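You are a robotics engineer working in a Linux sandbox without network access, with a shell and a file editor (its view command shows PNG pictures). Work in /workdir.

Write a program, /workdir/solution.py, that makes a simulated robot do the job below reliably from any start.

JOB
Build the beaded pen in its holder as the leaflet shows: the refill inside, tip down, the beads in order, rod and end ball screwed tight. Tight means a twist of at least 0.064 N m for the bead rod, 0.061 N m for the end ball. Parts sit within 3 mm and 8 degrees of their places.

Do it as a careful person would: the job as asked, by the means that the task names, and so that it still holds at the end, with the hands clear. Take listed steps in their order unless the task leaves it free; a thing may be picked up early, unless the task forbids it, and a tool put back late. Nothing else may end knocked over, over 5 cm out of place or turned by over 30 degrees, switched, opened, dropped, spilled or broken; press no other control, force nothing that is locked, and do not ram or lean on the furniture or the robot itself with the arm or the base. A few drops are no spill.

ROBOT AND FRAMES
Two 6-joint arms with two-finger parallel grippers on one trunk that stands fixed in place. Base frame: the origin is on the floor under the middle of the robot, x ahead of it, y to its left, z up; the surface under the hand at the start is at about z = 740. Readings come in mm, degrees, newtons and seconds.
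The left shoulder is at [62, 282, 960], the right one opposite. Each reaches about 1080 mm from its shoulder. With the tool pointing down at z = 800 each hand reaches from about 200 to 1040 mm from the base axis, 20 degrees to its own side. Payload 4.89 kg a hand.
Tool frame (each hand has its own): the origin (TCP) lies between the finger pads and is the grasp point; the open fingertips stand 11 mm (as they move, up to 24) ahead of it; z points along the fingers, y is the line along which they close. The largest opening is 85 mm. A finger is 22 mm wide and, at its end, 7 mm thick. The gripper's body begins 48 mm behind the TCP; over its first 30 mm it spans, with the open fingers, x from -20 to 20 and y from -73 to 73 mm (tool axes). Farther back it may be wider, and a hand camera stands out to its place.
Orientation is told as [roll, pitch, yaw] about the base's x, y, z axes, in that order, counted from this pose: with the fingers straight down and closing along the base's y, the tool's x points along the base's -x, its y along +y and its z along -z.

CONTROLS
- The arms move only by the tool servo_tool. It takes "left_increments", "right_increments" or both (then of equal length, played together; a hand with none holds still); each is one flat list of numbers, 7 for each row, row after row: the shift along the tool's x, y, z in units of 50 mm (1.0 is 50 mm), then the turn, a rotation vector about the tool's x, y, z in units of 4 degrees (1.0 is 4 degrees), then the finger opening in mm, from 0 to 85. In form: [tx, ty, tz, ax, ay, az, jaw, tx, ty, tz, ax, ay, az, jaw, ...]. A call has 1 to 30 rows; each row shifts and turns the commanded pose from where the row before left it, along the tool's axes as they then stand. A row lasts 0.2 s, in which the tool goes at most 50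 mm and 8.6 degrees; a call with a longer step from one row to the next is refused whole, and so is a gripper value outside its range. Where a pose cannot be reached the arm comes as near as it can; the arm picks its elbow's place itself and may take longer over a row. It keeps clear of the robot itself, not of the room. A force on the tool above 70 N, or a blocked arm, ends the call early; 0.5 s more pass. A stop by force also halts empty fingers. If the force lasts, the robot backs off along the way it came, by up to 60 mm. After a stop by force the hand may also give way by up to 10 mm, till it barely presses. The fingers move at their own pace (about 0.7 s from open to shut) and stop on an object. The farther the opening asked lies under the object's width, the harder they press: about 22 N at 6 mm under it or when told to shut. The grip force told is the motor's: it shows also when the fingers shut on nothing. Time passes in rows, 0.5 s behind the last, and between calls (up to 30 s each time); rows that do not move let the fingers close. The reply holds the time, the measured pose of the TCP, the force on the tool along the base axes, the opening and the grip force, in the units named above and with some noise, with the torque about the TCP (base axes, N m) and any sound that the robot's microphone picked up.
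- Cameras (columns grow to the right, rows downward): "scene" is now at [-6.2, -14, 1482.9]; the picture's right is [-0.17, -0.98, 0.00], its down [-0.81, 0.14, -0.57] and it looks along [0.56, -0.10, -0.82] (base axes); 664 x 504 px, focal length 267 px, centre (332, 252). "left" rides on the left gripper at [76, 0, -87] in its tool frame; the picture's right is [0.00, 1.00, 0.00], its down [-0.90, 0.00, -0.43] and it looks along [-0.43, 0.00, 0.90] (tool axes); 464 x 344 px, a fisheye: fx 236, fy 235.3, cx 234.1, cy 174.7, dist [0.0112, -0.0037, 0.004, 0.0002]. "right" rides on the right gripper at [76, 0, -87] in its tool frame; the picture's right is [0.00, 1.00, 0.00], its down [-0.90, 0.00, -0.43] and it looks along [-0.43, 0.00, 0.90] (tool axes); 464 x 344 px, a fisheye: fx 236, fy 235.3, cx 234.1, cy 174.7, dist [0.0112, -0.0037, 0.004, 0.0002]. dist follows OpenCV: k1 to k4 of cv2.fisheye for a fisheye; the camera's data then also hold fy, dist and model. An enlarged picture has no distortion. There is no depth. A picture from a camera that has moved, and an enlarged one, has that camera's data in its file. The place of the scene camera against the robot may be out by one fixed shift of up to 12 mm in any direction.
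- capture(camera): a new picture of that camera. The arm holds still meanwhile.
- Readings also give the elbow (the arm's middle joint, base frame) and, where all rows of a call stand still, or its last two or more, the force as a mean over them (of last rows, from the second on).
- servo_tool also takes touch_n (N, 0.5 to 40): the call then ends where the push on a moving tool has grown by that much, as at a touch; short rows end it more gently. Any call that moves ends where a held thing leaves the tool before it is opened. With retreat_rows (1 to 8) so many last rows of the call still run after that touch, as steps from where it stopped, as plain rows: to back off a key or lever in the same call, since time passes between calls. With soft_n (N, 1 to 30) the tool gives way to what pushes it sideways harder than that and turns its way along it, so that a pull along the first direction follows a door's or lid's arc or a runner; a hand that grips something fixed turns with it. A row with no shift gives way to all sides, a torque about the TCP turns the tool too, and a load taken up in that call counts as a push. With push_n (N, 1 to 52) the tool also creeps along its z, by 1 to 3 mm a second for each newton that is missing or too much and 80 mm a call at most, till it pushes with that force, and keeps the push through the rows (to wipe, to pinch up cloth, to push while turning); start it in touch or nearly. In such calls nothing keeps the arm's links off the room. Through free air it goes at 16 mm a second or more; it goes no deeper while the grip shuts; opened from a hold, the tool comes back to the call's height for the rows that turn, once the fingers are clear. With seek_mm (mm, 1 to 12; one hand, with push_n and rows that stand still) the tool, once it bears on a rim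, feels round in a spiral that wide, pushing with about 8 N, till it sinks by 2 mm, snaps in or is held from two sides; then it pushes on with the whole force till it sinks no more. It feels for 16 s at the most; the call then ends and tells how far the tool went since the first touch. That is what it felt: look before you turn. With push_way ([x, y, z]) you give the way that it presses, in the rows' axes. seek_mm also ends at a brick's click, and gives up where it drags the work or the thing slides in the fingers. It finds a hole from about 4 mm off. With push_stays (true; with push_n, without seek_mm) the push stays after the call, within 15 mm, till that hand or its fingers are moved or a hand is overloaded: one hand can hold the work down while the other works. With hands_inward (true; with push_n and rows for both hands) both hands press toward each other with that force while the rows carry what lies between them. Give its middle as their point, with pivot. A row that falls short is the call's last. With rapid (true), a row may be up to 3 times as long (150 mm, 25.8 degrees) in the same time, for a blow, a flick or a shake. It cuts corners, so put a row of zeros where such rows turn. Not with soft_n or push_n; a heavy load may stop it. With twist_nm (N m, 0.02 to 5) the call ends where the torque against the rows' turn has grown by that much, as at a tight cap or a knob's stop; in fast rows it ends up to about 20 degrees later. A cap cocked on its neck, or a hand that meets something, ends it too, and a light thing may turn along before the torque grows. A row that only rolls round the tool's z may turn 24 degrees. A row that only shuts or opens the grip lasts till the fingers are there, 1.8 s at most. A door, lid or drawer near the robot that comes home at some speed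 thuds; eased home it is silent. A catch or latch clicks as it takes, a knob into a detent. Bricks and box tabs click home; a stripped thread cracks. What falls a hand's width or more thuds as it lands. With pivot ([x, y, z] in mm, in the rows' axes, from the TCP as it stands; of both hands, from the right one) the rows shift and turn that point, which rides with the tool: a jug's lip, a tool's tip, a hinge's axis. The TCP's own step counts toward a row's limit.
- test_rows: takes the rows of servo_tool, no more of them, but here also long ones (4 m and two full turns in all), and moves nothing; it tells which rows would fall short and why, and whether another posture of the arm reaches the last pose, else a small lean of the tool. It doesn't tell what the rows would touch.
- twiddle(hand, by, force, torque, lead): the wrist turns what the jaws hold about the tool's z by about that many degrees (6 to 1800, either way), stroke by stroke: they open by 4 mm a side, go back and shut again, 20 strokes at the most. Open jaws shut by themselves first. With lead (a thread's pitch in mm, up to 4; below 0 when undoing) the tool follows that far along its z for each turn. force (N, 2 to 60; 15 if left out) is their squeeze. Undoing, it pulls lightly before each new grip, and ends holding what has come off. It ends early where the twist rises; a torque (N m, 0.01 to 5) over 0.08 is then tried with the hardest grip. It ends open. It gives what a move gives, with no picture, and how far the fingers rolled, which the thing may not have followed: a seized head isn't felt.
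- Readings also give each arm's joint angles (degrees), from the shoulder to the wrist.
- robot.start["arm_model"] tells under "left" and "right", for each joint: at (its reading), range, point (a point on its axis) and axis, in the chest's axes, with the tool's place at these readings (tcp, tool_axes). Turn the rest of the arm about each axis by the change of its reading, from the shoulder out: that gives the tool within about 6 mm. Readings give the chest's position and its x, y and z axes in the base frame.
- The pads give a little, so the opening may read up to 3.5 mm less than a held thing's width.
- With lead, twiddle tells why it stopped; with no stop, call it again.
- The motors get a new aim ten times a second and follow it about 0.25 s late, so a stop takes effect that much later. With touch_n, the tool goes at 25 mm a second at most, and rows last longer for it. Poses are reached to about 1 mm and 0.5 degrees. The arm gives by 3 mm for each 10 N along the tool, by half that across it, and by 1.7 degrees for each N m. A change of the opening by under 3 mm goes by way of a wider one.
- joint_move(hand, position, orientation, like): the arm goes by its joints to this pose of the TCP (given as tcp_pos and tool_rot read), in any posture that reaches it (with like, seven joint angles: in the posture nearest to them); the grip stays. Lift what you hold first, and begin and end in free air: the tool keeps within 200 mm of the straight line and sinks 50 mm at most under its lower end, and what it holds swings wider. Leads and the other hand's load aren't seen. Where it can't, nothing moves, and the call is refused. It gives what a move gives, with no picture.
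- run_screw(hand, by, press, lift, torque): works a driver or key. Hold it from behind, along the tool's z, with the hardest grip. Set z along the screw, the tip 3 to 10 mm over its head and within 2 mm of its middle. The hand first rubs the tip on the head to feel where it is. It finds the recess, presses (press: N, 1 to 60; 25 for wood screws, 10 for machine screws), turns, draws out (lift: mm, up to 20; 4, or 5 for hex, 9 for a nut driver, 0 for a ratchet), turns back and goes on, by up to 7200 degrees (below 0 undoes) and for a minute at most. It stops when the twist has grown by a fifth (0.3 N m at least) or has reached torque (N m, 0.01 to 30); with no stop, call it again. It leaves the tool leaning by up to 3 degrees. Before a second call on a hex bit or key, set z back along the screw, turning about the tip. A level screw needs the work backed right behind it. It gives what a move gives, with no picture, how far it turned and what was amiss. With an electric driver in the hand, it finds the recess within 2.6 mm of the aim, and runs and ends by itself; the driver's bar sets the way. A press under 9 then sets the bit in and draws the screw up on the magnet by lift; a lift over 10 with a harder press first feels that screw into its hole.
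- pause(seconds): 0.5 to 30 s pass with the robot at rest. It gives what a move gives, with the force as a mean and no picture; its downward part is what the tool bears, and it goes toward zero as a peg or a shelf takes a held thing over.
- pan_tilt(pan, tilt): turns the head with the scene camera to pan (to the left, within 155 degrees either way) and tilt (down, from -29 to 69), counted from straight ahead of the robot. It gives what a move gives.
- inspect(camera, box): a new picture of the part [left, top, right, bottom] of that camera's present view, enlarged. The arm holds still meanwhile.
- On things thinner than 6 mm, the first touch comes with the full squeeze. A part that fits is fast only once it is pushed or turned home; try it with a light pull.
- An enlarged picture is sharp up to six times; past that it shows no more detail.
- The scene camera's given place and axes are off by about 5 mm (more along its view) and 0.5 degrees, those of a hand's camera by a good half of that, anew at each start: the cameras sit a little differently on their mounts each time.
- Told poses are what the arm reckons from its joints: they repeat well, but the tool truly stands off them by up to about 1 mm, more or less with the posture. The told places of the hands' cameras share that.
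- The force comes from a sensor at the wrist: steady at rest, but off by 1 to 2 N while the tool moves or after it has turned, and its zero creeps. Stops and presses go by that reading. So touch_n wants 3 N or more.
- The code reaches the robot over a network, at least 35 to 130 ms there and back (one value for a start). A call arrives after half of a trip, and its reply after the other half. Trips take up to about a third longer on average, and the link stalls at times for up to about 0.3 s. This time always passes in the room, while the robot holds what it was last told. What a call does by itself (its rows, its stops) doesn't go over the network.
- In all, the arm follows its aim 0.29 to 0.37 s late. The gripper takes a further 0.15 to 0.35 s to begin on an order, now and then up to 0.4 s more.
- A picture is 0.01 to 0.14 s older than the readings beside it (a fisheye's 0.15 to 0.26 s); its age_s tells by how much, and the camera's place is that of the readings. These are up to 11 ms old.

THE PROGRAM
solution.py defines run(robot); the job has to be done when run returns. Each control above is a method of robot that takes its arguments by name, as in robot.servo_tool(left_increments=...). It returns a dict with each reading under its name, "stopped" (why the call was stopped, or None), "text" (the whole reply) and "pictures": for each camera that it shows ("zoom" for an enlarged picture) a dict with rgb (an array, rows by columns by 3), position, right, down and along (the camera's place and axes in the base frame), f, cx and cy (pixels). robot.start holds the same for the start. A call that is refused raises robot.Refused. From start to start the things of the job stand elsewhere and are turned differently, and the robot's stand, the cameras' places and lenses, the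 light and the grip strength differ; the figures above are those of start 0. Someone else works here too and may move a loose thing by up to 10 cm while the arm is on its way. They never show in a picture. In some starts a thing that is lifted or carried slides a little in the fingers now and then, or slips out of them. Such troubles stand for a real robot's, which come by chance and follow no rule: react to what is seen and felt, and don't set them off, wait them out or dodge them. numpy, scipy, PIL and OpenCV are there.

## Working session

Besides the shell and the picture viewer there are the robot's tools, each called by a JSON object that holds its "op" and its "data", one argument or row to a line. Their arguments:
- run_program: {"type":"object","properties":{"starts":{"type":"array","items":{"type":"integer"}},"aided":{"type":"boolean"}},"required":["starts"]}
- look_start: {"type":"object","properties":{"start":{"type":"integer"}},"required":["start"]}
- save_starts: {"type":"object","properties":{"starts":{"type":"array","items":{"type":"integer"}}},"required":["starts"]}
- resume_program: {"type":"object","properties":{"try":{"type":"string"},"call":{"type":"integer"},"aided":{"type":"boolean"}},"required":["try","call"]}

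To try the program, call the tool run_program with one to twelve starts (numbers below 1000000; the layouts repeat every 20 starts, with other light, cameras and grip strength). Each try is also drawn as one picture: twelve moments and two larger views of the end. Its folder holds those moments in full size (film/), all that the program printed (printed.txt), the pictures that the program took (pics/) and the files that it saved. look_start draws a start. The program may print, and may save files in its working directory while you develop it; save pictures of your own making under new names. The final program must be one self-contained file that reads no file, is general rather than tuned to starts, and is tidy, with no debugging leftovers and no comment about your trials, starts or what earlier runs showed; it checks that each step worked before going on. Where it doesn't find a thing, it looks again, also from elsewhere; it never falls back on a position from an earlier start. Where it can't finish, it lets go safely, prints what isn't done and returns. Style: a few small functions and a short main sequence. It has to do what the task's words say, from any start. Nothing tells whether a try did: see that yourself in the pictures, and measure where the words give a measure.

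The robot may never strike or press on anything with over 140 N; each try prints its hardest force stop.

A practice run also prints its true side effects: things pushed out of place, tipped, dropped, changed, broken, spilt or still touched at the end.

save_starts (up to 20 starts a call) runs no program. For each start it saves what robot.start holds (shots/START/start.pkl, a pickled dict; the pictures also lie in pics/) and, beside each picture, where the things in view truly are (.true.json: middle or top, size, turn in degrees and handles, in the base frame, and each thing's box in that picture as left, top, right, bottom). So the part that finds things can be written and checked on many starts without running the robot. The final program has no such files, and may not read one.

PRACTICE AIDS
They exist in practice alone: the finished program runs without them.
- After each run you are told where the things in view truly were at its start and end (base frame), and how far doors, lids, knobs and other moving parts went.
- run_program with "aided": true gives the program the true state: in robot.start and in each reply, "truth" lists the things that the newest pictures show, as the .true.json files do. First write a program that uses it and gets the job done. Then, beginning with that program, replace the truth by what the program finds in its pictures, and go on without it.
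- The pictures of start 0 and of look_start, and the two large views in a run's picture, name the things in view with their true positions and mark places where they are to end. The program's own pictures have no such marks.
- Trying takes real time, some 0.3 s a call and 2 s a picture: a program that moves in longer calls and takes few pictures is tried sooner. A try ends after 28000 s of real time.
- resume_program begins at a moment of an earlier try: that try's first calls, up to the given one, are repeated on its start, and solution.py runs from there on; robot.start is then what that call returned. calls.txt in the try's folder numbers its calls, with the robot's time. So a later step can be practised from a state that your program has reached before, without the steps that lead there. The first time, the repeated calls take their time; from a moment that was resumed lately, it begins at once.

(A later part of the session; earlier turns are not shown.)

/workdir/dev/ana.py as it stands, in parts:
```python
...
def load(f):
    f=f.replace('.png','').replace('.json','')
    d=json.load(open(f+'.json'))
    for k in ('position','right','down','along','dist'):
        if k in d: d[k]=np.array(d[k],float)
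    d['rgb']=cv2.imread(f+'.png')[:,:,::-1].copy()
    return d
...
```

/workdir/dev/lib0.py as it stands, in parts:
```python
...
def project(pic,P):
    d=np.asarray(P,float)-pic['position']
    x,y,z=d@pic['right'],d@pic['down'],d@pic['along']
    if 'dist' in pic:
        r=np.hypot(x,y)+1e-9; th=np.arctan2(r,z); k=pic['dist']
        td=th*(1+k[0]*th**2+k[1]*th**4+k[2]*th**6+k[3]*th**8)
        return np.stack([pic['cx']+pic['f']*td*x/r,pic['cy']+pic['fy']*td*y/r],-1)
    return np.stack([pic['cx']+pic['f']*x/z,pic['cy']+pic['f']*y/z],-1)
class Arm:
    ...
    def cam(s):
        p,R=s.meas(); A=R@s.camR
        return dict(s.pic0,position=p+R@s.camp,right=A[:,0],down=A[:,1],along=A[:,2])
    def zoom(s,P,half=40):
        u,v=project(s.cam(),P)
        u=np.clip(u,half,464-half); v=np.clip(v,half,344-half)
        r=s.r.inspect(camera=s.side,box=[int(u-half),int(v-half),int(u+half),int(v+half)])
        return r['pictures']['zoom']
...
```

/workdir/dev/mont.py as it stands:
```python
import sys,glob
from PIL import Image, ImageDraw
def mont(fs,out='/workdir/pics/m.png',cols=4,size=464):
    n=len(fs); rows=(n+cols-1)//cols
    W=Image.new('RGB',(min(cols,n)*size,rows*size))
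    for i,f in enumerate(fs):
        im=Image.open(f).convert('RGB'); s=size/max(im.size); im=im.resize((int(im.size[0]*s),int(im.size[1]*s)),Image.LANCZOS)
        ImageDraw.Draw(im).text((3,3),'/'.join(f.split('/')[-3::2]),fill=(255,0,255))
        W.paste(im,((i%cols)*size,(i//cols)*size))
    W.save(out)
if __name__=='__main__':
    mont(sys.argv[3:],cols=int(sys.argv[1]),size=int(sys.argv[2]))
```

{"op": "run_program", "data": {
  "starts": [2,4,6,7,9,10,11,13,15,17],
  "aided": true
}}

```text
start 2: the program ran to its end; ended at 12 s after 12 calls; force stops 0; side effects: none; picture: runs/010_start2/film.png
truly, at the start (base frame, mm): pen barrel middle [488.0, 197.0, 785.0], turned -67.0 degrees; ink refill middle [507.0, 156.0, 785.0], turned -67.0 degrees; pink bead middle [545.0, 284.0, 747.0], turned -141.0 degrees; dotted bead middle [563.0, 68.0, 748.0], turned 114.0 degrees; bead rod middle [524.0, 113.0, 790.0], turned -67.0 degrees; beaded pen leaflet middle [731.0, 332.0, 873.0], turned -51.0 degrees; green bead middle [696.0, -1.0, 761.0], turned -10.0 degrees; pen parts rack middle [506.0, 156.0, 758.0], turned -67.0 degrees; purple bead middle [780.0, -67.0, 761.0], turned -10.0 degrees; bead board middle [742.0, -9.0, 749.0], turned -10.0 degrees; green tape middle [823.0, -231.0, 749.0], turned -155.0 degrees
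truly, at the end (base frame, mm): pen barrel middle [488.0, 197.0, 785.0], turned -67.0 degrees; ink refill middle [507.0, 156.0, 785.0], turned -67.0 degrees; pink bead middle [545.0, 284.0, 747.0], turned -141.0 degrees; dotted bead middle [563.0, 68.0, 748.0], turned 114.0 degrees; yellow bead middle [813.0, -66.0, 747.0], turned -176.0 degrees; bead rod middle [524.0, 113.0, 790.0], turned -67.0 degrees; green bead middle [696.0, -1.0, 761.0], turned -10.0 degrees; pen parts rack middle [506.0, 156.0, 758.0], turned -67.0 degrees; beaded pen leaflet middle [731.0, 332.0, 873.0], turned -51.0 degrees; bead board middle [742.0, -9.0, 749.0], turned -10.0 degrees; purple bead middle [780.0, -67.0, 761.0], turned -10.0 degrees

start 4: the program ran to its end; ended at 12 s after 12 calls; force stops 0; side effects: none; picture: runs/010_start4/film.png
truly, at the start (base frame, mm): pen barrel middle [472.0, 288.0, 785.0], turned -39.0 degrees; ink refill middle [509.0, 261.0, 785.0], turned -39.0 degrees; pink bead middle [378.0, 111.0, 747.0], turned 151.0 degrees; gold spacer middle [509.0, -25.0, 757.0], turned -55.0 degrees; dotted bead middle [657.0, 91.0, 748.0], turned -107.0 degrees; gold spacer middle [604.0, -73.0, 757.0], turned -55.0 degrees; yellow bead middle [607.0, -153.0, 747.0], turned 43.0 degrees; bead rod middle [544.0, 231.0, 790.0], turned -39.0 degrees; end ball middle [536.0, -63.0, 760.0], turned -55.0 degrees; beaded pen leaflet middle [723.0, 343.0, 873.0], turned -34.0 degrees; purple bead middle [563.0, -102.0, 761.0], turned -55.0 degrees; pen parts rack middle [507.0, 260.0, 758.0], turned -39.0 degrees; bead board middle [577.0, -35.0, 749.0], turned -55.0 degrees; green bead middle [550.0, 4.0, 761.0], turned -55.0 degrees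; green tape middle [788.0, -266.0, 749.0], turned -155.0 degrees; eraser middle [841.0, -213.0, 748.0], turned -37.0 degrees
truly, at the end (base frame, mm): pen barrel middle [472.0, 288.0, 785.0], turned -39.0 degrees; ink refill middle [509.0, 261.0, 785.0], turned -39.0 degrees; pink bead middle [378.0, 111.0, 747.0], turned 151.0 degrees; gold spacer middle [509.0, -25.0, 757.0], turned -55.0 degrees; dotted bead middle [657.0, 91.0, 748.0], turned -107.0 degrees; gold spacer middle [604.0, -73.0, 757.0], turned -55.0 degrees; yellow bead middle [607.0, -153.0, 747.0], turned 43.0 degrees; bead rod middle [544.0, 231.0, 790.0], turned -39.0 degrees; end ball middle [536.0, -63.0, 760.0], turned -55.0 degrees; green bead middle [550.0, 4.0, 761.0], turned -55.0 degrees; pen parts rack middle [507.0, 260.0, 758.0], turned -39.0 degrees; bead board middle [577.0, -35.0, 749.0], turned -55.0 degrees; purple bead middle [563.0, -102.0, 761.0], turned -55.0 degrees; beaded pen leaflet middle [723.0, 343.0, 873.0], turned -34.0 degrees

start 6: the program ran to its end; ended at 12 s after 12 calls; force stops 0; side effects: none; picture: runs/010_start6/film.png
truly, at the start (base frame, mm): pen barrel middle [377.0, 268.0, 785.0], turned -96.0 degrees; ink refill middle [373.0, 223.0, 785.0], turned -96.0 degrees; pink bead middle [534.0, -229.0, 747.0], turned 68.0 degrees; gold spacer middle [301.0, 92.0, 757.0], turned -88.0 degrees; dotted bead middle [521.0, 134.0, 748.0], turned -156.0 degrees; gold spacer middle [355.0, 0.0, 757.0], turned -88.0 degrees; yellow bead middle [462.0, -220.0, 747.0], turned 31.0 degrees; bead rod middle [367.0, 177.0, 790.0], turned -96.0 degrees; end ball middle [303.0, 45.0, 760.0], turned -88.0 degrees; beaded pen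 leaflet middle [725.0, 84.0, 873.0], turned -95.0 degrees; pen parts rack middle [372.0, 224.0, 758.0], turned -96.0 degrees; notepad middle [519.0, -345.0, 748.0], turned -94.0 degrees; eraser middle [444.0, -345.0, 748.0], turned -82.0 degrees; green bead middle [351.0, 94.0, 761.0], turned -88.0 degrees; green tape middle [369.0, -345.0, 749.0], turned 160.0 degrees; bead board middle [353.0, 47.0, 749.0], turned -88.0 degrees
truly, at the end (base frame, mm): pen barrel middle [377.0, 268.0, 785.0], turned -96.0 degrees; ink refill middle [373.0, 223.0, 785.0], turned -96.0 degrees; pink bead middle [534.0, -229.0, 747.0], turned 68.0 degrees; gold spacer middle [301.0, 92.0, 757.0], turned -88.0 degrees; dotted bead middle [521.0, 134.0, 748.0], turned -156.0 degrees; gold spacer middle [355.0, 0.0, 757.0], turned -88.0 degrees; yellow bead middle [462.0, -220.0, 747.0], turned 31.0 degrees; bead rod middle [367.0, 177.0, 790.0], turned -96.0 degrees; end ball middle [303.0, 45.0, 760.0], turned -88.0 degrees; purple bead middle [305.0, -2.0, 761.0], turned -88.0 degrees; green bead middle [351.0, 94.0, 761.0], turned -88.0 degrees; bead board middle [353.0, 47.0, 749.0], turned -88.0 degrees; pen parts rack middle [372.0, 224.0, 758.0], turned -96.0 degrees
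truly, parts that move: club box left back ear turns from 90 (shut) to 0 (open) degrees: 0 at the start, 0 to 0 on the way, 0 at the end; club box left side turns from 90 (shut) to 0 (open) degrees: 0 at the start, 0 to 0 on the way, 0 at the end; club box left lid wing turns from 90 (shut) to 0 (open) degrees: 0 at the start, 0 to 0 on the way, 0 at the end; club box left front ear turns from 90 (shut) to 0 (open) degrees: -0 at the start, -0 to -0 on the way, -0 at the end

start 7: the program ran to its end; ended at 14 s after 12 calls; force stops 0; side effects: none; picture: runs/010_start7/film.png
truly, at the start (base frame, mm): pen barrel middle [638.0, 203.0, 785.0], turned -68.0 degrees; ink refill middle [656.0, 161.0, 785.0], turned -68.0 degrees; pink bead middle [784.0, -89.0, 755.0], turned -100.0 degrees; gold spacer middle [717.0, -143.0, 757.0], turned -62.0 degrees; dotted bead middle [779.0, 47.0, 748.0], turned 171.0 degrees; yellow bead middle [795.0, -245.0, 747.0], turned 162.0 degrees; bead rod middle [673.0, 117.0, 790.0], turned -68.0 degrees; end ball middle [738.0, -185.0, 760.0], turned -62.0 degrees; pen parts rack middle [655.0, 161.0, 758.0], turned -68.0 degrees; purple bead middle [760.0, -226.0, 761.0], turned -62.0 degrees; beaded pen leaflet middle [872.0, 262.0, 873.0], turned -33.0 degrees; bead board middle [783.0, -161.0, 749.0], turned -62.0 degrees; green bead middle [761.0, -120.0, 761.0], turned -62.0 degrees; green tape middle [929.0, -337.0, 749.0], turned -155.0 degrees; club box left front ear middle [987.0, -407.0, 741.0], turned to -0.0 degrees (shut 90.0, open 0.0); eraser middle [982.0, -284.0, 748.0], turned -37.0 degrees
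truly, at the end (base frame, mm): pen barrel middle [638.0, 203.0, 785.0], turned -68.0 degrees; ink refill middle [656.0, 161.0, 785.0], turned -68.0 degrees; pink bead middle [784.0, -89.0, 755.0], turned -100.0 degrees; gold spacer middle [717.0, -143.0, 757.0], turned -62.0 degrees; dotted bead middle [779.0, 47.0, 748.0], turned 171.0 degrees; yellow bead middle [795.0, -245.0, 747.0], turned 162.0 degrees; bead rod middle [673.0, 117.0, 790.0], turned -68.0 degrees; end ball middle [738.0, -185.0, 760.0], turned -62.0 degrees; green bead middle [761.0, -120.0, 761.0], turned -62.0 degrees; bead board middle [783.0, -161.0, 749.0], turned -62.0 degrees; purple bead middle [760.0, -226.0, 761.0], turned -62.0 degrees; pen parts rack middle [655.0, 161.0, 758.0], turned -68.0 degrees; beaded pen leaflet middle [872.0, 262.0, 873.0], turned -33.0 degrees
truly, parts that move: club box left front ear turns from 90 (shut) to 0 (open) degrees: -0 at the start, -0 to -0 on the way, -0 at the end

start 9: the program ran to its end; ended at 13 s after 12 calls; force stops 0; side effects: none; picture: runs/010_start9/film.png
truly, at the start (base frame, mm): pen barrel middle [416.0, 180.0, 785.0], turned -69.0 degrees; ink refill middle [434.0, 138.0, 785.0], turned -69.0 degrees; pink bead middle [519.0, 315.0, 747.0], turned -122.0 degrees; gold spacer middle [622.0, 73.0, 757.0], turned -54.0 degrees; dotted bead middle [494.0, 44.0, 748.0], turned 22.0 degrees; gold spacer middle [718.0, 27.0, 757.0], turned -54.0 degrees; yellow bead middle [596.0, 97.0, 747.0], turned 172.0 degrees; bead rod middle [449.0, 94.0, 790.0], turned -69.0 degrees; end ball middle [650.0, 35.0, 760.0], turned -54.0 degrees; beaded pen leaflet middle [747.0, 352.0, 873.0], turned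 -48.0 degrees; purple bead middle [678.0, -3.0, 761.0], turned -54.0 degrees; green bead middle [662.0, 102.0, 761.0], turned -54.0 degrees; bead board middle [690.0, 65.0, 749.0], turned -54.0 degrees; green tape middle [788.0, -195.0, 749.0], turned -155.0 degrees; pen parts rack middle [432.0, 138.0, 758.0], turned -69.0 degrees; eraser middle [841.0, -142.0, 748.0], turned -37.0 degrees
truly, at the end (base frame, mm): pen barrel middle [416.0, 180.0, 785.0], turned -69.0 degrees; ink refill middle [434.0, 138.0, 785.0], turned -69.0 degrees; pink bead middle [519.0, 315.0, 747.0], turned -122.0 degrees; gold spacer middle [622.0, 73.0, 757.0], turned -54.0 degrees; dotted bead middle [494.0, 44.0, 748.0], turned 22.0 degrees; gold spacer middle [718.0, 27.0, 757.0], turned -54.0 degrees; yellow bead middle [596.0, 97.0, 747.0], turned 172.0 degrees; bead rod middle [449.0, 94.0, 790.0], turned -69.0 degrees; end ball middle [650.0, 35.0, 760.0], turned -54.0 degrees; pen parts rack middle [432.0, 138.0, 758.0], turned -69.0 degrees; green bead middle [662.0, 102.0, 761.0], turned -54.0 degrees; beaded pen leaflet middle [747.0, 352.0, 873.0], turned -48.0 degrees; bead board middle [690.0, 65.0, 749.0], turned -54.0 degrees; purple bead middle [678.0, -3.0, 761.0], turned -54.0 degrees

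start 10: the program ran to its end; ended at 13 s after 12 calls; force stops 0; side effects: none; picture: runs/010_start10/film.png
truly, at the start (base frame, mm): pen barrel middle [389.0, 89.0, 785.0], turned -22.0 degrees; ink refill middle [432.0, 73.0, 785.0], turned -22.0 degrees; pink bead middle [737.0, 36.0, 748.0], turned 79.0 degrees; gold spacer middle [579.0, -28.0, 757.0], turned -45.0 degrees; dotted bead middle [722.0, -155.0, 748.0], turned 118.0 degrees; gold spacer middle [681.0, -59.0, 757.0], turned -45.0 degrees; yellow bead middle [503.0, 75.0, 748.0], turned -55.0 degrees; bead rod middle [474.0, 54.0, 790.0], turned -22.0 degrees; end ball middle [612.0, -62.0, 760.0], turned -45.0 degrees; beaded pen leaflet middle [736.0, 227.0, 873.0], turned -37.0 degrees; green tape middle [788.0, -266.0, 749.0], turned -155.0 degrees; club box left front ear middle [846.0, -336.0, 741.0], turned to -0.0 degrees (shut 90.0, open 0.0); eraser middle [841.0, -213.0, 748.0], turned -37.0 degrees; purple bead middle [645.0, -95.0, 761.0], turned -45.0 degrees; club box left side middle [904.0, -278.0, 741.0], turned to 0.0 degrees (shut 90.0, open 0.0); club box inner wall middle [892.0, -451.0, 741.0], turned to -0.0 degrees (shut 90.0, open 0.0)
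truly, at the end (base frame, mm): pen barrel middle [389.0, 89.0, 785.0], turned -22.0 degrees; ink refill middle [432.0, 73.0, 785.0], turned -22.0 degrees; pink bead middle [737.0, 36.0, 748.0], turned 79.0 degrees; gold spacer middle [579.0, -28.0, 757.0], turned -45.0 degrees; dotted bead middle [722.0, -155.0, 748.0], turned 118.0 degrees; gold spacer middle [681.0, -59.0, 757.0], turned -45.0 degrees; yellow bead middle [503.0, 75.0, 748.0], turned -55.0 degrees; bead rod middle [474.0, 54.0, 790.0], turned -22.0 degrees; end ball middle [612.0, -62.0, 760.0], turned -45.0 degrees; green bead middle [614.0, 7.0, 761.0], turned -45.0 degrees; purple bead middle [645.0, -95.0, 761.0], turned -45.0 degrees; bead board middle [647.0, -26.0, 749.0], turned -45.0 degrees; pen parts rack middle [431.0, 72.0, 758.0], turned -22.0 degrees; beaded pen leaflet middle [736.0, 227.0, 873.0], turned -37.0 degrees
truly, parts that move: club box left front ear turns from 90 (shut) to 0 (open) degrees: -0 at the start, -0 to -0 on the way, -0 at the end; club box left side turns from 90 (shut) to 0 (open) degrees: 0 at the start, 0 to 0 on the way, 0 at the end; club box inner wall turns from 90 (shut) to 0 (open) degrees: -0 at the start, -0 to -0 on the way, -0 at the end; club box wall top turns from 90 (shut) to 0 (open) degrees: -0 at the start, -0 to -0 on the way, -0 at the end

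start 11: the program ran to its end; ended at 12 s after 12 calls; force stops 0; side effects: none; picture: runs/010_start11/film.png
truly, at the start (base frame, mm): pen barrel middle [393.0, 169.0, 785.0], turned -75.0 degrees; ink refill middle [406.0, 125.0, 785.0], turned -75.0 degrees; pink bead middle [332.0, -149.0, 747.0], turned -124.0 degrees; gold spacer middle [433.0, 5.0, 757.0], turned -86.0 degrees; dotted bead middle [544.0, 98.0, 748.0], turned -165.0 degrees; gold spacer middle [489.0, -86.0, 757.0], turned -86.0 degrees; yellow bead middle [329.0, -25.0, 747.0], turned 30.0 degrees; bead rod middle [417.0, 80.0, 790.0], turned -75.0 degrees; end ball middle [436.0, -42.0, 760.0], turned -86.0 degrees; beaded pen leaflet middle [757.0, 137.0, 873.0], turned -91.0 degrees; pen parts rack middle [405.0, 125.0, 758.0], turned -75.0 degrees; blue ribbon spool middle [809.0, -235.0, 754.0], turned 90.0 degrees; purple bead middle [439.0, -89.0, 761.0], turned -86.0 degrees; green bead middle [483.0, 8.0, 761.0], turned -86.0 degrees; bead board middle [486.0, -39.0, 749.0], turned -86.0 degrees; notepad middle [519.0, -345.0, 748.0], turned -94.0 degrees
truly, at the end (base frame, mm): pen barrel middle [393.0, 169.0, 785.0], turned -75.0 degrees; ink refill middle [406.0, 125.0, 785.0], turned -75.0 degrees; pink bead middle [332.0, -149.0, 747.0], turned -124.0 degrees; gold spacer middle [433.0, 5.0, 757.0], turned -86.0 degrees; dotted bead middle [544.0, 98.0, 748.0], turned -165.0 degrees; gold spacer middle [489.0, -86.0, 757.0], turned -86.0 degrees; yellow bead middle [329.0, -25.0, 747.0], turned 30.0 degrees; bead rod middle [417.0, 80.0, 790.0], turned -75.0 degrees; end ball middle [436.0, -42.0, 760.0], turned -86.0 degrees; green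 bead middle [483.0, 8.0, 761.0], turned -86.0 degrees; purple bead middle [439.0, -89.0, 761.0], turned -86.0 degrees; bead board middle [486.0, -39.0, 749.0], turned -86.0 degrees; pen parts rack middle [405.0, 125.0, 758.0], turned -75.0 degrees; beaded pen leaflet middle [757.0, 137.0, 873.0], turned -91.0 degrees

start 13: the program ran to its end; ended at 10 s after 12 calls; force stops 0; side effects: none; picture: runs/010_start13/film.png
truly, at the start (base frame, mm): pen barrel middle [444.0, -39.0, 785.0], turned -61.0 degrees; ink refill middle [467.0, -79.0, 785.0], turned -61.0 degrees; pink bead middle [348.0, -449.0, 747.0], turned 90.0 degrees; gold spacer middle [398.0, -433.0, 757.0], turned -81.0 degrees; dotted bead middle [560.0, -355.0, 748.0], turned 141.0 degrees; gold spacer middle [463.0, -517.0, 757.0], turned -81.0 degrees; yellow bead middle [343.0, -370.0, 747.0], turned -16.0 degrees; bead rod middle [489.0, -120.0, 790.0], turned -61.0 degrees; end ball middle [406.0, -479.0, 760.0], turned -81.0 degrees; purple bead middle [413.0, -525.0, 761.0], turned -81.0 degrees; green tape middle [369.0, -695.0, 749.0], turned 160.0 degrees; eraser middle [444.0, -695.0, 748.0], turned -82.0 degrees; notepad middle [519.0, -695.0, 748.0], turned -94.0 degrees; bead board middle [455.0, -471.0, 749.0], turned -81.0 degrees; green bead middle [447.0, -425.0, 761.0], turned -81.0 degrees; club box left side middle [443.0, -786.0, 741.0], turned to 0.0 degrees (shut 90.0, open 0.0)
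truly, at the end (base frame, mm): pen barrel middle [444.0, -39.0, 785.0], turned -61.0 degrees; ink refill middle [467.0, -79.0, 785.0], turned -61.0 degrees; pink bead middle [348.0, -449.0, 747.0], turned 90.0 degrees; gold spacer middle [398.0, -433.0, 757.0], turned -81.0 degrees; dotted bead middle [560.0, -355.0, 748.0], turned 141.0 degrees; gold spacer middle [463.0, -517.0, 757.0], turned -81.0 degrees; yellow bead middle [343.0, -370.0, 747.0], turned -16.0 degrees; bead rod middle [489.0, -120.0, 790.0], turned -61.0 degrees; end ball middle [406.0, -479.0, 760.0], turned -81.0 degrees; green bead middle [447.0, -425.0, 761.0], turned -81.0 degrees; bead board middle [455.0, -471.0, 749.0], turned -81.0 degrees; purple bead middle [413.0, -525.0, 761.0], turned -81.0 degrees; beaded pen leaflet middle [771.0, -252.0, 873.0], turned -81.0 degrees; pen parts rack middle [466.0, -79.0, 758.0], turned -61.0 degrees
truly, parts that move: club box left side turns from 90 (shut) to 0 (open) degrees: 0 at the start, 0 to 0 on the way, 0 at the end

start 15: the program ran to its end; ended at 13 s after 12 calls; force stops 0; side effects: none; picture: runs/010_start15/film.png
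truly, at the start (base frame, mm): pen barrel middle [421.0, 217.0, 785.0], turned -32.0 degrees; ink refill middle [461.0, 194.0, 785.0], turned -32.0 degrees; pink bead middle [674.0, -12.0, 747.0], turned -105.0 degrees; gold spacer middle [620.0, -131.0, 757.0], turned -31.0 degrees; dotted bead middle [496.0, -117.0, 748.0], turned -97.0 degrees; gold spacer middle [726.0, -136.0, 757.0], turned -31.0 degrees; yellow bead middle [810.0, -39.0, 748.0], turned -49.0 degrees; bead rod middle [499.0, 168.0, 790.0], turned -32.0 degrees; end ball middle [660.0, -155.0, 760.0], turned -31.0 degrees; beaded pen leaflet middle [687.0, 225.0, 873.0], turned -49.0 degrees; pen parts rack middle [459.0, 193.0, 758.0], turned -32.0 degrees; purple bead middle [701.0, -179.0, 761.0], turned -31.0 degrees; green bead middle [645.0, -88.0, 761.0], turned -31.0 degrees; bead board middle [686.0, -112.0, 749.0], turned -31.0 degrees; green tape middle [788.0, -337.0, 749.0], turned -155.0 degrees
truly, at the end (base frame, mm): pen barrel middle [421.0, 217.0, 785.0], turned -32.0 degrees; ink refill middle [461.0, 194.0, 785.0], turned -32.0 degrees; pink bead middle [674.0, -12.0, 747.0], turned -105.0 degrees; gold spacer middle [620.0, -131.0, 757.0], turned -31.0 degrees; dotted bead middle [496.0, -117.0, 748.0], turned -97.0 degrees; gold spacer middle [726.0, -136.0, 757.0], turned -31.0 degrees; yellow bead middle [810.0, -39.0, 748.0], turned -49.0 degrees; bead rod middle [499.0, 168.0, 790.0], turned -32.0 degrees; end ball middle [660.0, -155.0, 760.0], turned -31.0 degrees; beaded pen leaflet middle [687.0, 225.0, 873.0], turned -49.0 degrees; green bead middle [645.0, -88.0, 761.0], turned -31.0 degrees; bead board middle [686.0, -112.0, 749.0], turned -31.0 degrees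; pen parts rack middle [459.0, 193.0, 758.0], turned -32.0 degrees; purple bead middle [701.0, -179.0, 761.0], turned -31.0 degrees

start 17: the program ran to its end; ended at 13 s after 12 calls; force stops 0; side effects: none; picture: runs/010_start17/film.png
truly, at the start (base frame, mm): pen barrel middle [334.0, 141.0, 785.0], turned -36.0 degrees; ink refill middle [372.0, 115.0, 785.0], turned -36.0 degrees; pink bead middle [855.0, -36.0, 748.0], turned 121.0 degrees; gold spacer middle [628.0, -8.0, 757.0], turned -75.0 degrees; dotted bead middle [560.0, 139.0, 756.0], turned 130.0 degrees; yellow bead middle [499.0, 24.0, 747.0], turned 79.0 degrees; bead rod middle [409.0, 86.0, 790.0], turned -36.0 degrees; end ball middle [641.0, -53.0, 760.0], turned -75.0 degrees; beaded pen leaflet middle [703.0, 268.0, 873.0], turned -47.0 degrees; purple bead middle [653.0, -99.0, 761.0], turned -75.0 degrees; green bead middle [677.0, 5.0, 761.0], turned -75.0 degrees; bead board middle [689.0, -40.0, 749.0], turned -75.0 degrees; green tape middle [788.0, -266.0, 749.0], turned -155.0 degrees; pen parts rack middle [371.0, 114.0, 758.0], turned -36.0 degrees; eraser middle [841.0, -213.0, 748.0], turned -37.0 degrees; notepad middle [894.0, -160.0, 748.0], turned -49.0 degrees
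truly, at the end (base frame, mm): pen barrel middle [334.0, 141.0, 785.0], turned -36.0 degrees; ink refill middle [372.0, 115.0, 785.0], turned -36.0 degrees; pink bead middle [855.0, -36.0, 748.0], turned 121.0 degrees; gold spacer middle [628.0, -8.0, 757.0], turned -75.0 degrees; dotted bead middle [560.0, 139.0, 756.0], turned 130.0 degrees; yellow bead middle [499.0, 24.0, 747.0], turned 79.0 degrees; bead rod middle [409.0, 86.0, 790.0], turned -36.0 degrees; end ball middle [641.0, -53.0, 760.0], turned -75.0 degrees; green bead middle [677.0, 5.0, 761.0], turned -75.0 degrees; purple bead middle [653.0, -99.0, 761.0], turned -75.0 degrees; bead board middle [689.0, -40.0, 749.0], turned -75.0 degrees; beaded pen leaflet middle [703.0, 268.0, 873.0], turned -47.0 degrees; pen parts rack middle [371.0, 114.0, 758.0], turned -36.0 degrees
```

```bash
cd /workdir
ls runs/010_start9/pics/*.png | tr '\n' ' '; cat > dev/top.py <<'E'
from dev.ana import *
from dev.lib0 import project
from PIL import Image
def ortho(pics,c,half=300,s=1.2):
    a=np.arange(-half,half,s); X,Y=np.meshgrid(a,a,indexing='ij'); P=np.stack([c[0]-X,c[1]-Y,0*X+745],-1)
    out=np.zeros(X.shape+(3,),np.uint8)
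    for p in pics:
        uv=project(p,P).astype(np.float32); h,w=p['rgb'].shape[:2]
        m=(uv[...,0]>0)&(uv[...,1]>0)&(uv[...,0]<w-1)&(uv[...,1]<h-1)
        out[m]=cv2.remap(p['rgb'],uv[...,0],uv[...,1],cv2.INTER_LINEAR)[m]
    return out
if __name__=='__main__':
    W=Image.new('RGB',(2000,1000))
    for i,s in enumerate([2,4,7,9,10,13,15,17]):
        fs=sorted(glob.glob(f'runs/010_start{s}/pics/*zoom.png'))[:4]; pics=[load(f) for f in fs]
        p=pics[0]; c=p['position']+p['along']*(740-p['position'][2])/p['along'][2]
        W.paste(Image.fromarray(ortho(pics,c+[170,60,0],400,1.6)),((i%4)*500,(i//4)*500))
    W.save('pics/m.png')
E
python3 -m dev.top
```

```text
runs/010_start9/pics/000_left.png runs/010_start9/pics/000_right.png runs/010_start9/pics/000_scene.png runs/010_start9/pics/006_zoom.png runs/010_start9/pics/007_zoom.png runs/010_start9/pics/008_zoom.png runs/010_start9/pics/009_zoom.png runs/010_start9/pics/012_right.png runs/010_start9/pics/013_zoom.png runs/010_start9/pics/014_zoom.png 
```

View /workdir/pics/m.png

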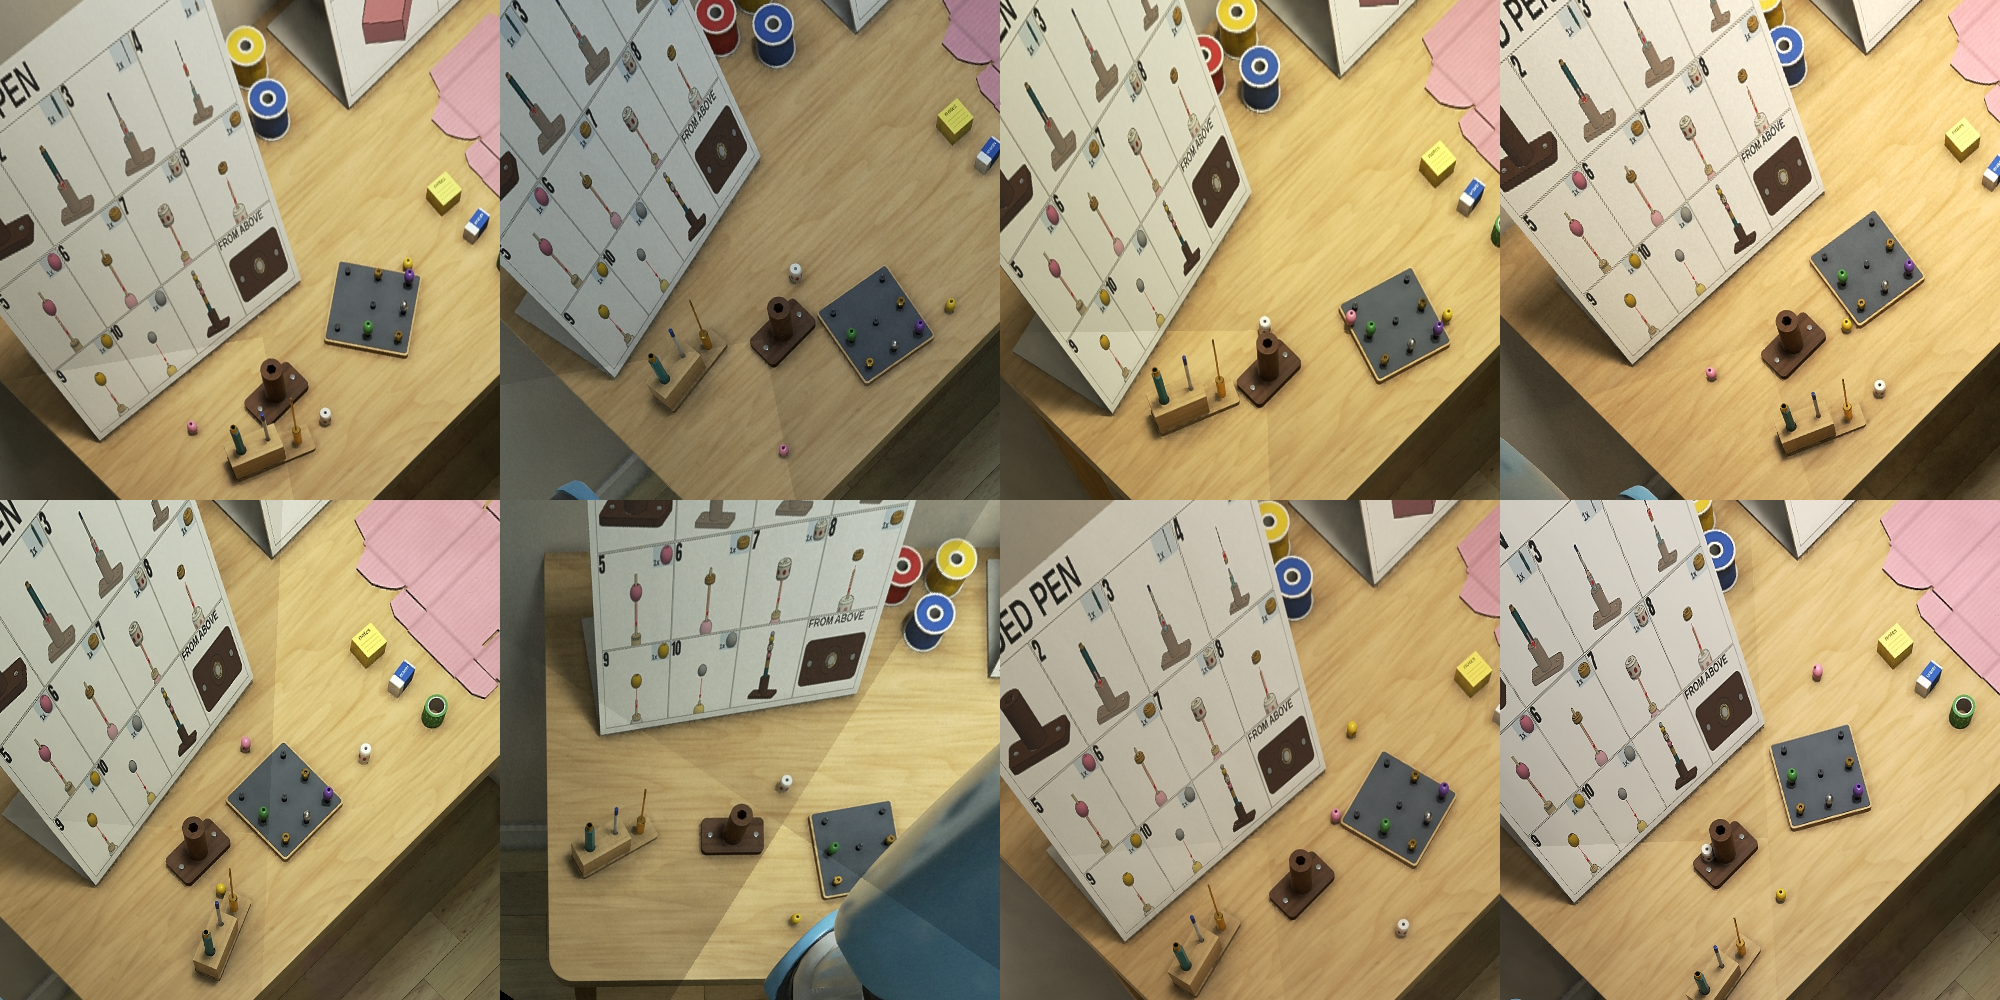

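```bash
cd /workdir; python3 dev/mont.py 3 464 $(for s in 4 13; do ls runs/010_start$s/pics/*.png | tail -3; done)
```

```text
(no output)
```

View /workdir/pics/m.png

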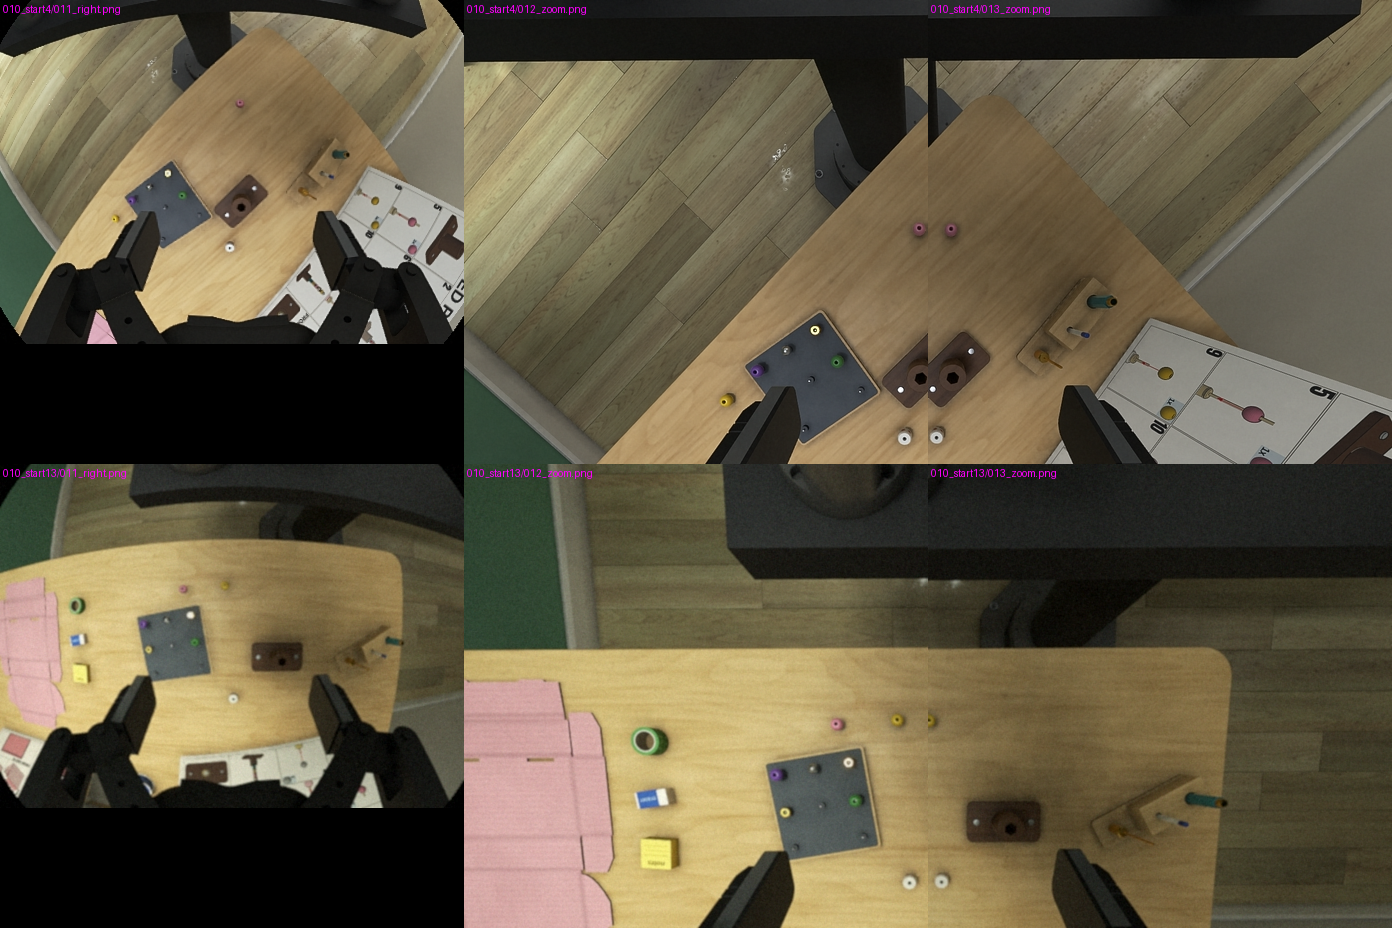

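```bash
cd /workdir
cat > dev/truth.py <<'E'
import json,numpy as np
EXTRA={2:[('yellow bead',[813,-66,747])],10:[('bead board',[647,-26,749]),('pen parts rack',[431,72,758])],13:[('beaded pen leaflet',[771,-252,873]),('pen parts rack',[466,-79,758])]}
YAW={(10,'bead board'):-45,(10,'pen parts rack'):-22,(13,'beaded pen leaflet'):-81,(13,'pen parts rack'):-61}
def truth(s):
    s%=20;T={}
    for c in ['scene','left','right']:
        for t in json.load(open(f'/workdir/shots/{s}/pics/000_{c}.true.json'))['things']: T[(t['name'],tuple(t['centre']))]=t
    L=list(T.values())+[dict(name=n,centre=c,yaw=YAW.get((s,n),0)) for n,c in EXTRA.get(s,[])]
    b=[t for t in L if t['name']=='bead board'][0];a=np.radians(b['yaw']);R=np.array([[np.cos(a),-np.sin(a)],[np.sin(a),np.cos(a)]])
    for n,o,z in [('gold spacer',(-47,-49.5),757),('gold spacer',(47,0),757),('end ball',(0,-49.5),760)]:
        c=np.r_[b['centre'][:2]+R@o,z]
        if not any(t['name']==n and np.linalg.norm(c-t['centre'])<8 for t in L): L.append(dict(name=n,centre=list(c.round())))
    return L
E
cat > dev/col.py <<'E'
from dev.ana import *
from dev.lib0 import project
from dev.truth import truth
import matplotlib; 
E
python3 -c "import matplotlib" ; python3 - <<'E'
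from dev.ana import *
from dev.lib0 import project
from dev.truth import truth
from PIL import Image
rows=[]
for s in [2,4,7,9,10,13,15,17]:
    fs=sorted(glob.glob(f'runs/010_start{s}/pics/*zoom.png')); pics=[load(f) for f in fs[:4]]
    sc=load(f'runs/010_start{s}/pics/000_scene')
    px=np.concatenate([p['rgb'].reshape(-1,3) for p in pics]).astype(float)+4
    uv=np.log(px[:,[0,2]]/px[:,[1]]); ok=(uv[:,0]>.05)&(uv[:,1]<-.25)&(px[:,1]>np.percentile(px[:,1],50)); w=np.median(uv[ok],0)
    hp=np.concatenate([load(f)['rgb'].reshape(-1,3) for f in fs[4:]]).astype(float)+4
    huv=np.log(hp[:,[0,2]]/hp[:,[1]]); ok=(huv[:,0]>.05)&(huv[:,1]<-.25)&(hp[:,1]>np.percentile(hp[:,1],50))
    print(s,w.round(2),np.median(huv[ok],0).round(2))
    row=[]
    for t in sorted(truth(s),key=lambda t:t['name']):
        if t['name'] not in ('pink bead','yellow bead','dotted bead','gold spacer','end ball','bead rod','ink refill','pen barrel'): continue
        c=np.array(t['centre'],float)+[0,0,25*(t['name'] in ('ink refill','pen barrel'))-20*(t['name']=='bead rod')]
        p=min(pics,key=lambda p:np.abs((project(p,c)-[332,252])/[332,252]).max()); u,v=project(p,c)
        im=cv2.getRectSubPix(p['rgb'],(64,64),(u,v)); f=cv2.GaussianBlur(im.astype(np.float32),(0,0),.8)+4
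        ch=np.log(f[...,[0,2]]/f[...,[1]])-w
        fc=np.dstack([128+ch[...,0]*250,0*ch[...,0]+100,128+ch[...,1]*120]).clip(0,255).astype(np.uint8)
        row.append(np.hstack([im,fc]))
    rows.append(np.hstack(row))
Image.fromarray(np.vstack(rows)).resize((1728,768),Image.NEAREST).save('pics/m.png')
E
```

```text
2 [ 0.15 -0.42] [ 0.18 -0.41]
4 [ 0.13 -0.33] [ 0.16 -0.31]
7 [ 0.16 -0.48] [ 0.18 -0.46]
9 [ 0.16 -0.44] [ 0.17 -0.43]
10 [ 0.15 -0.42] [ 0.12 -0.39]
13 [ 0.13 -0.38] [ 0.13 -0.42]
15 [ 0.19 -0.43] [ 0.16 -0.38]
17 [ 0.15 -0.38] [ 0.15 -0.33]Traceback (most recent call last):
  File "<string>", line 1, in <module>
    import matplotlib
ModuleNotFoundError: No module named 'matplotlib'
```

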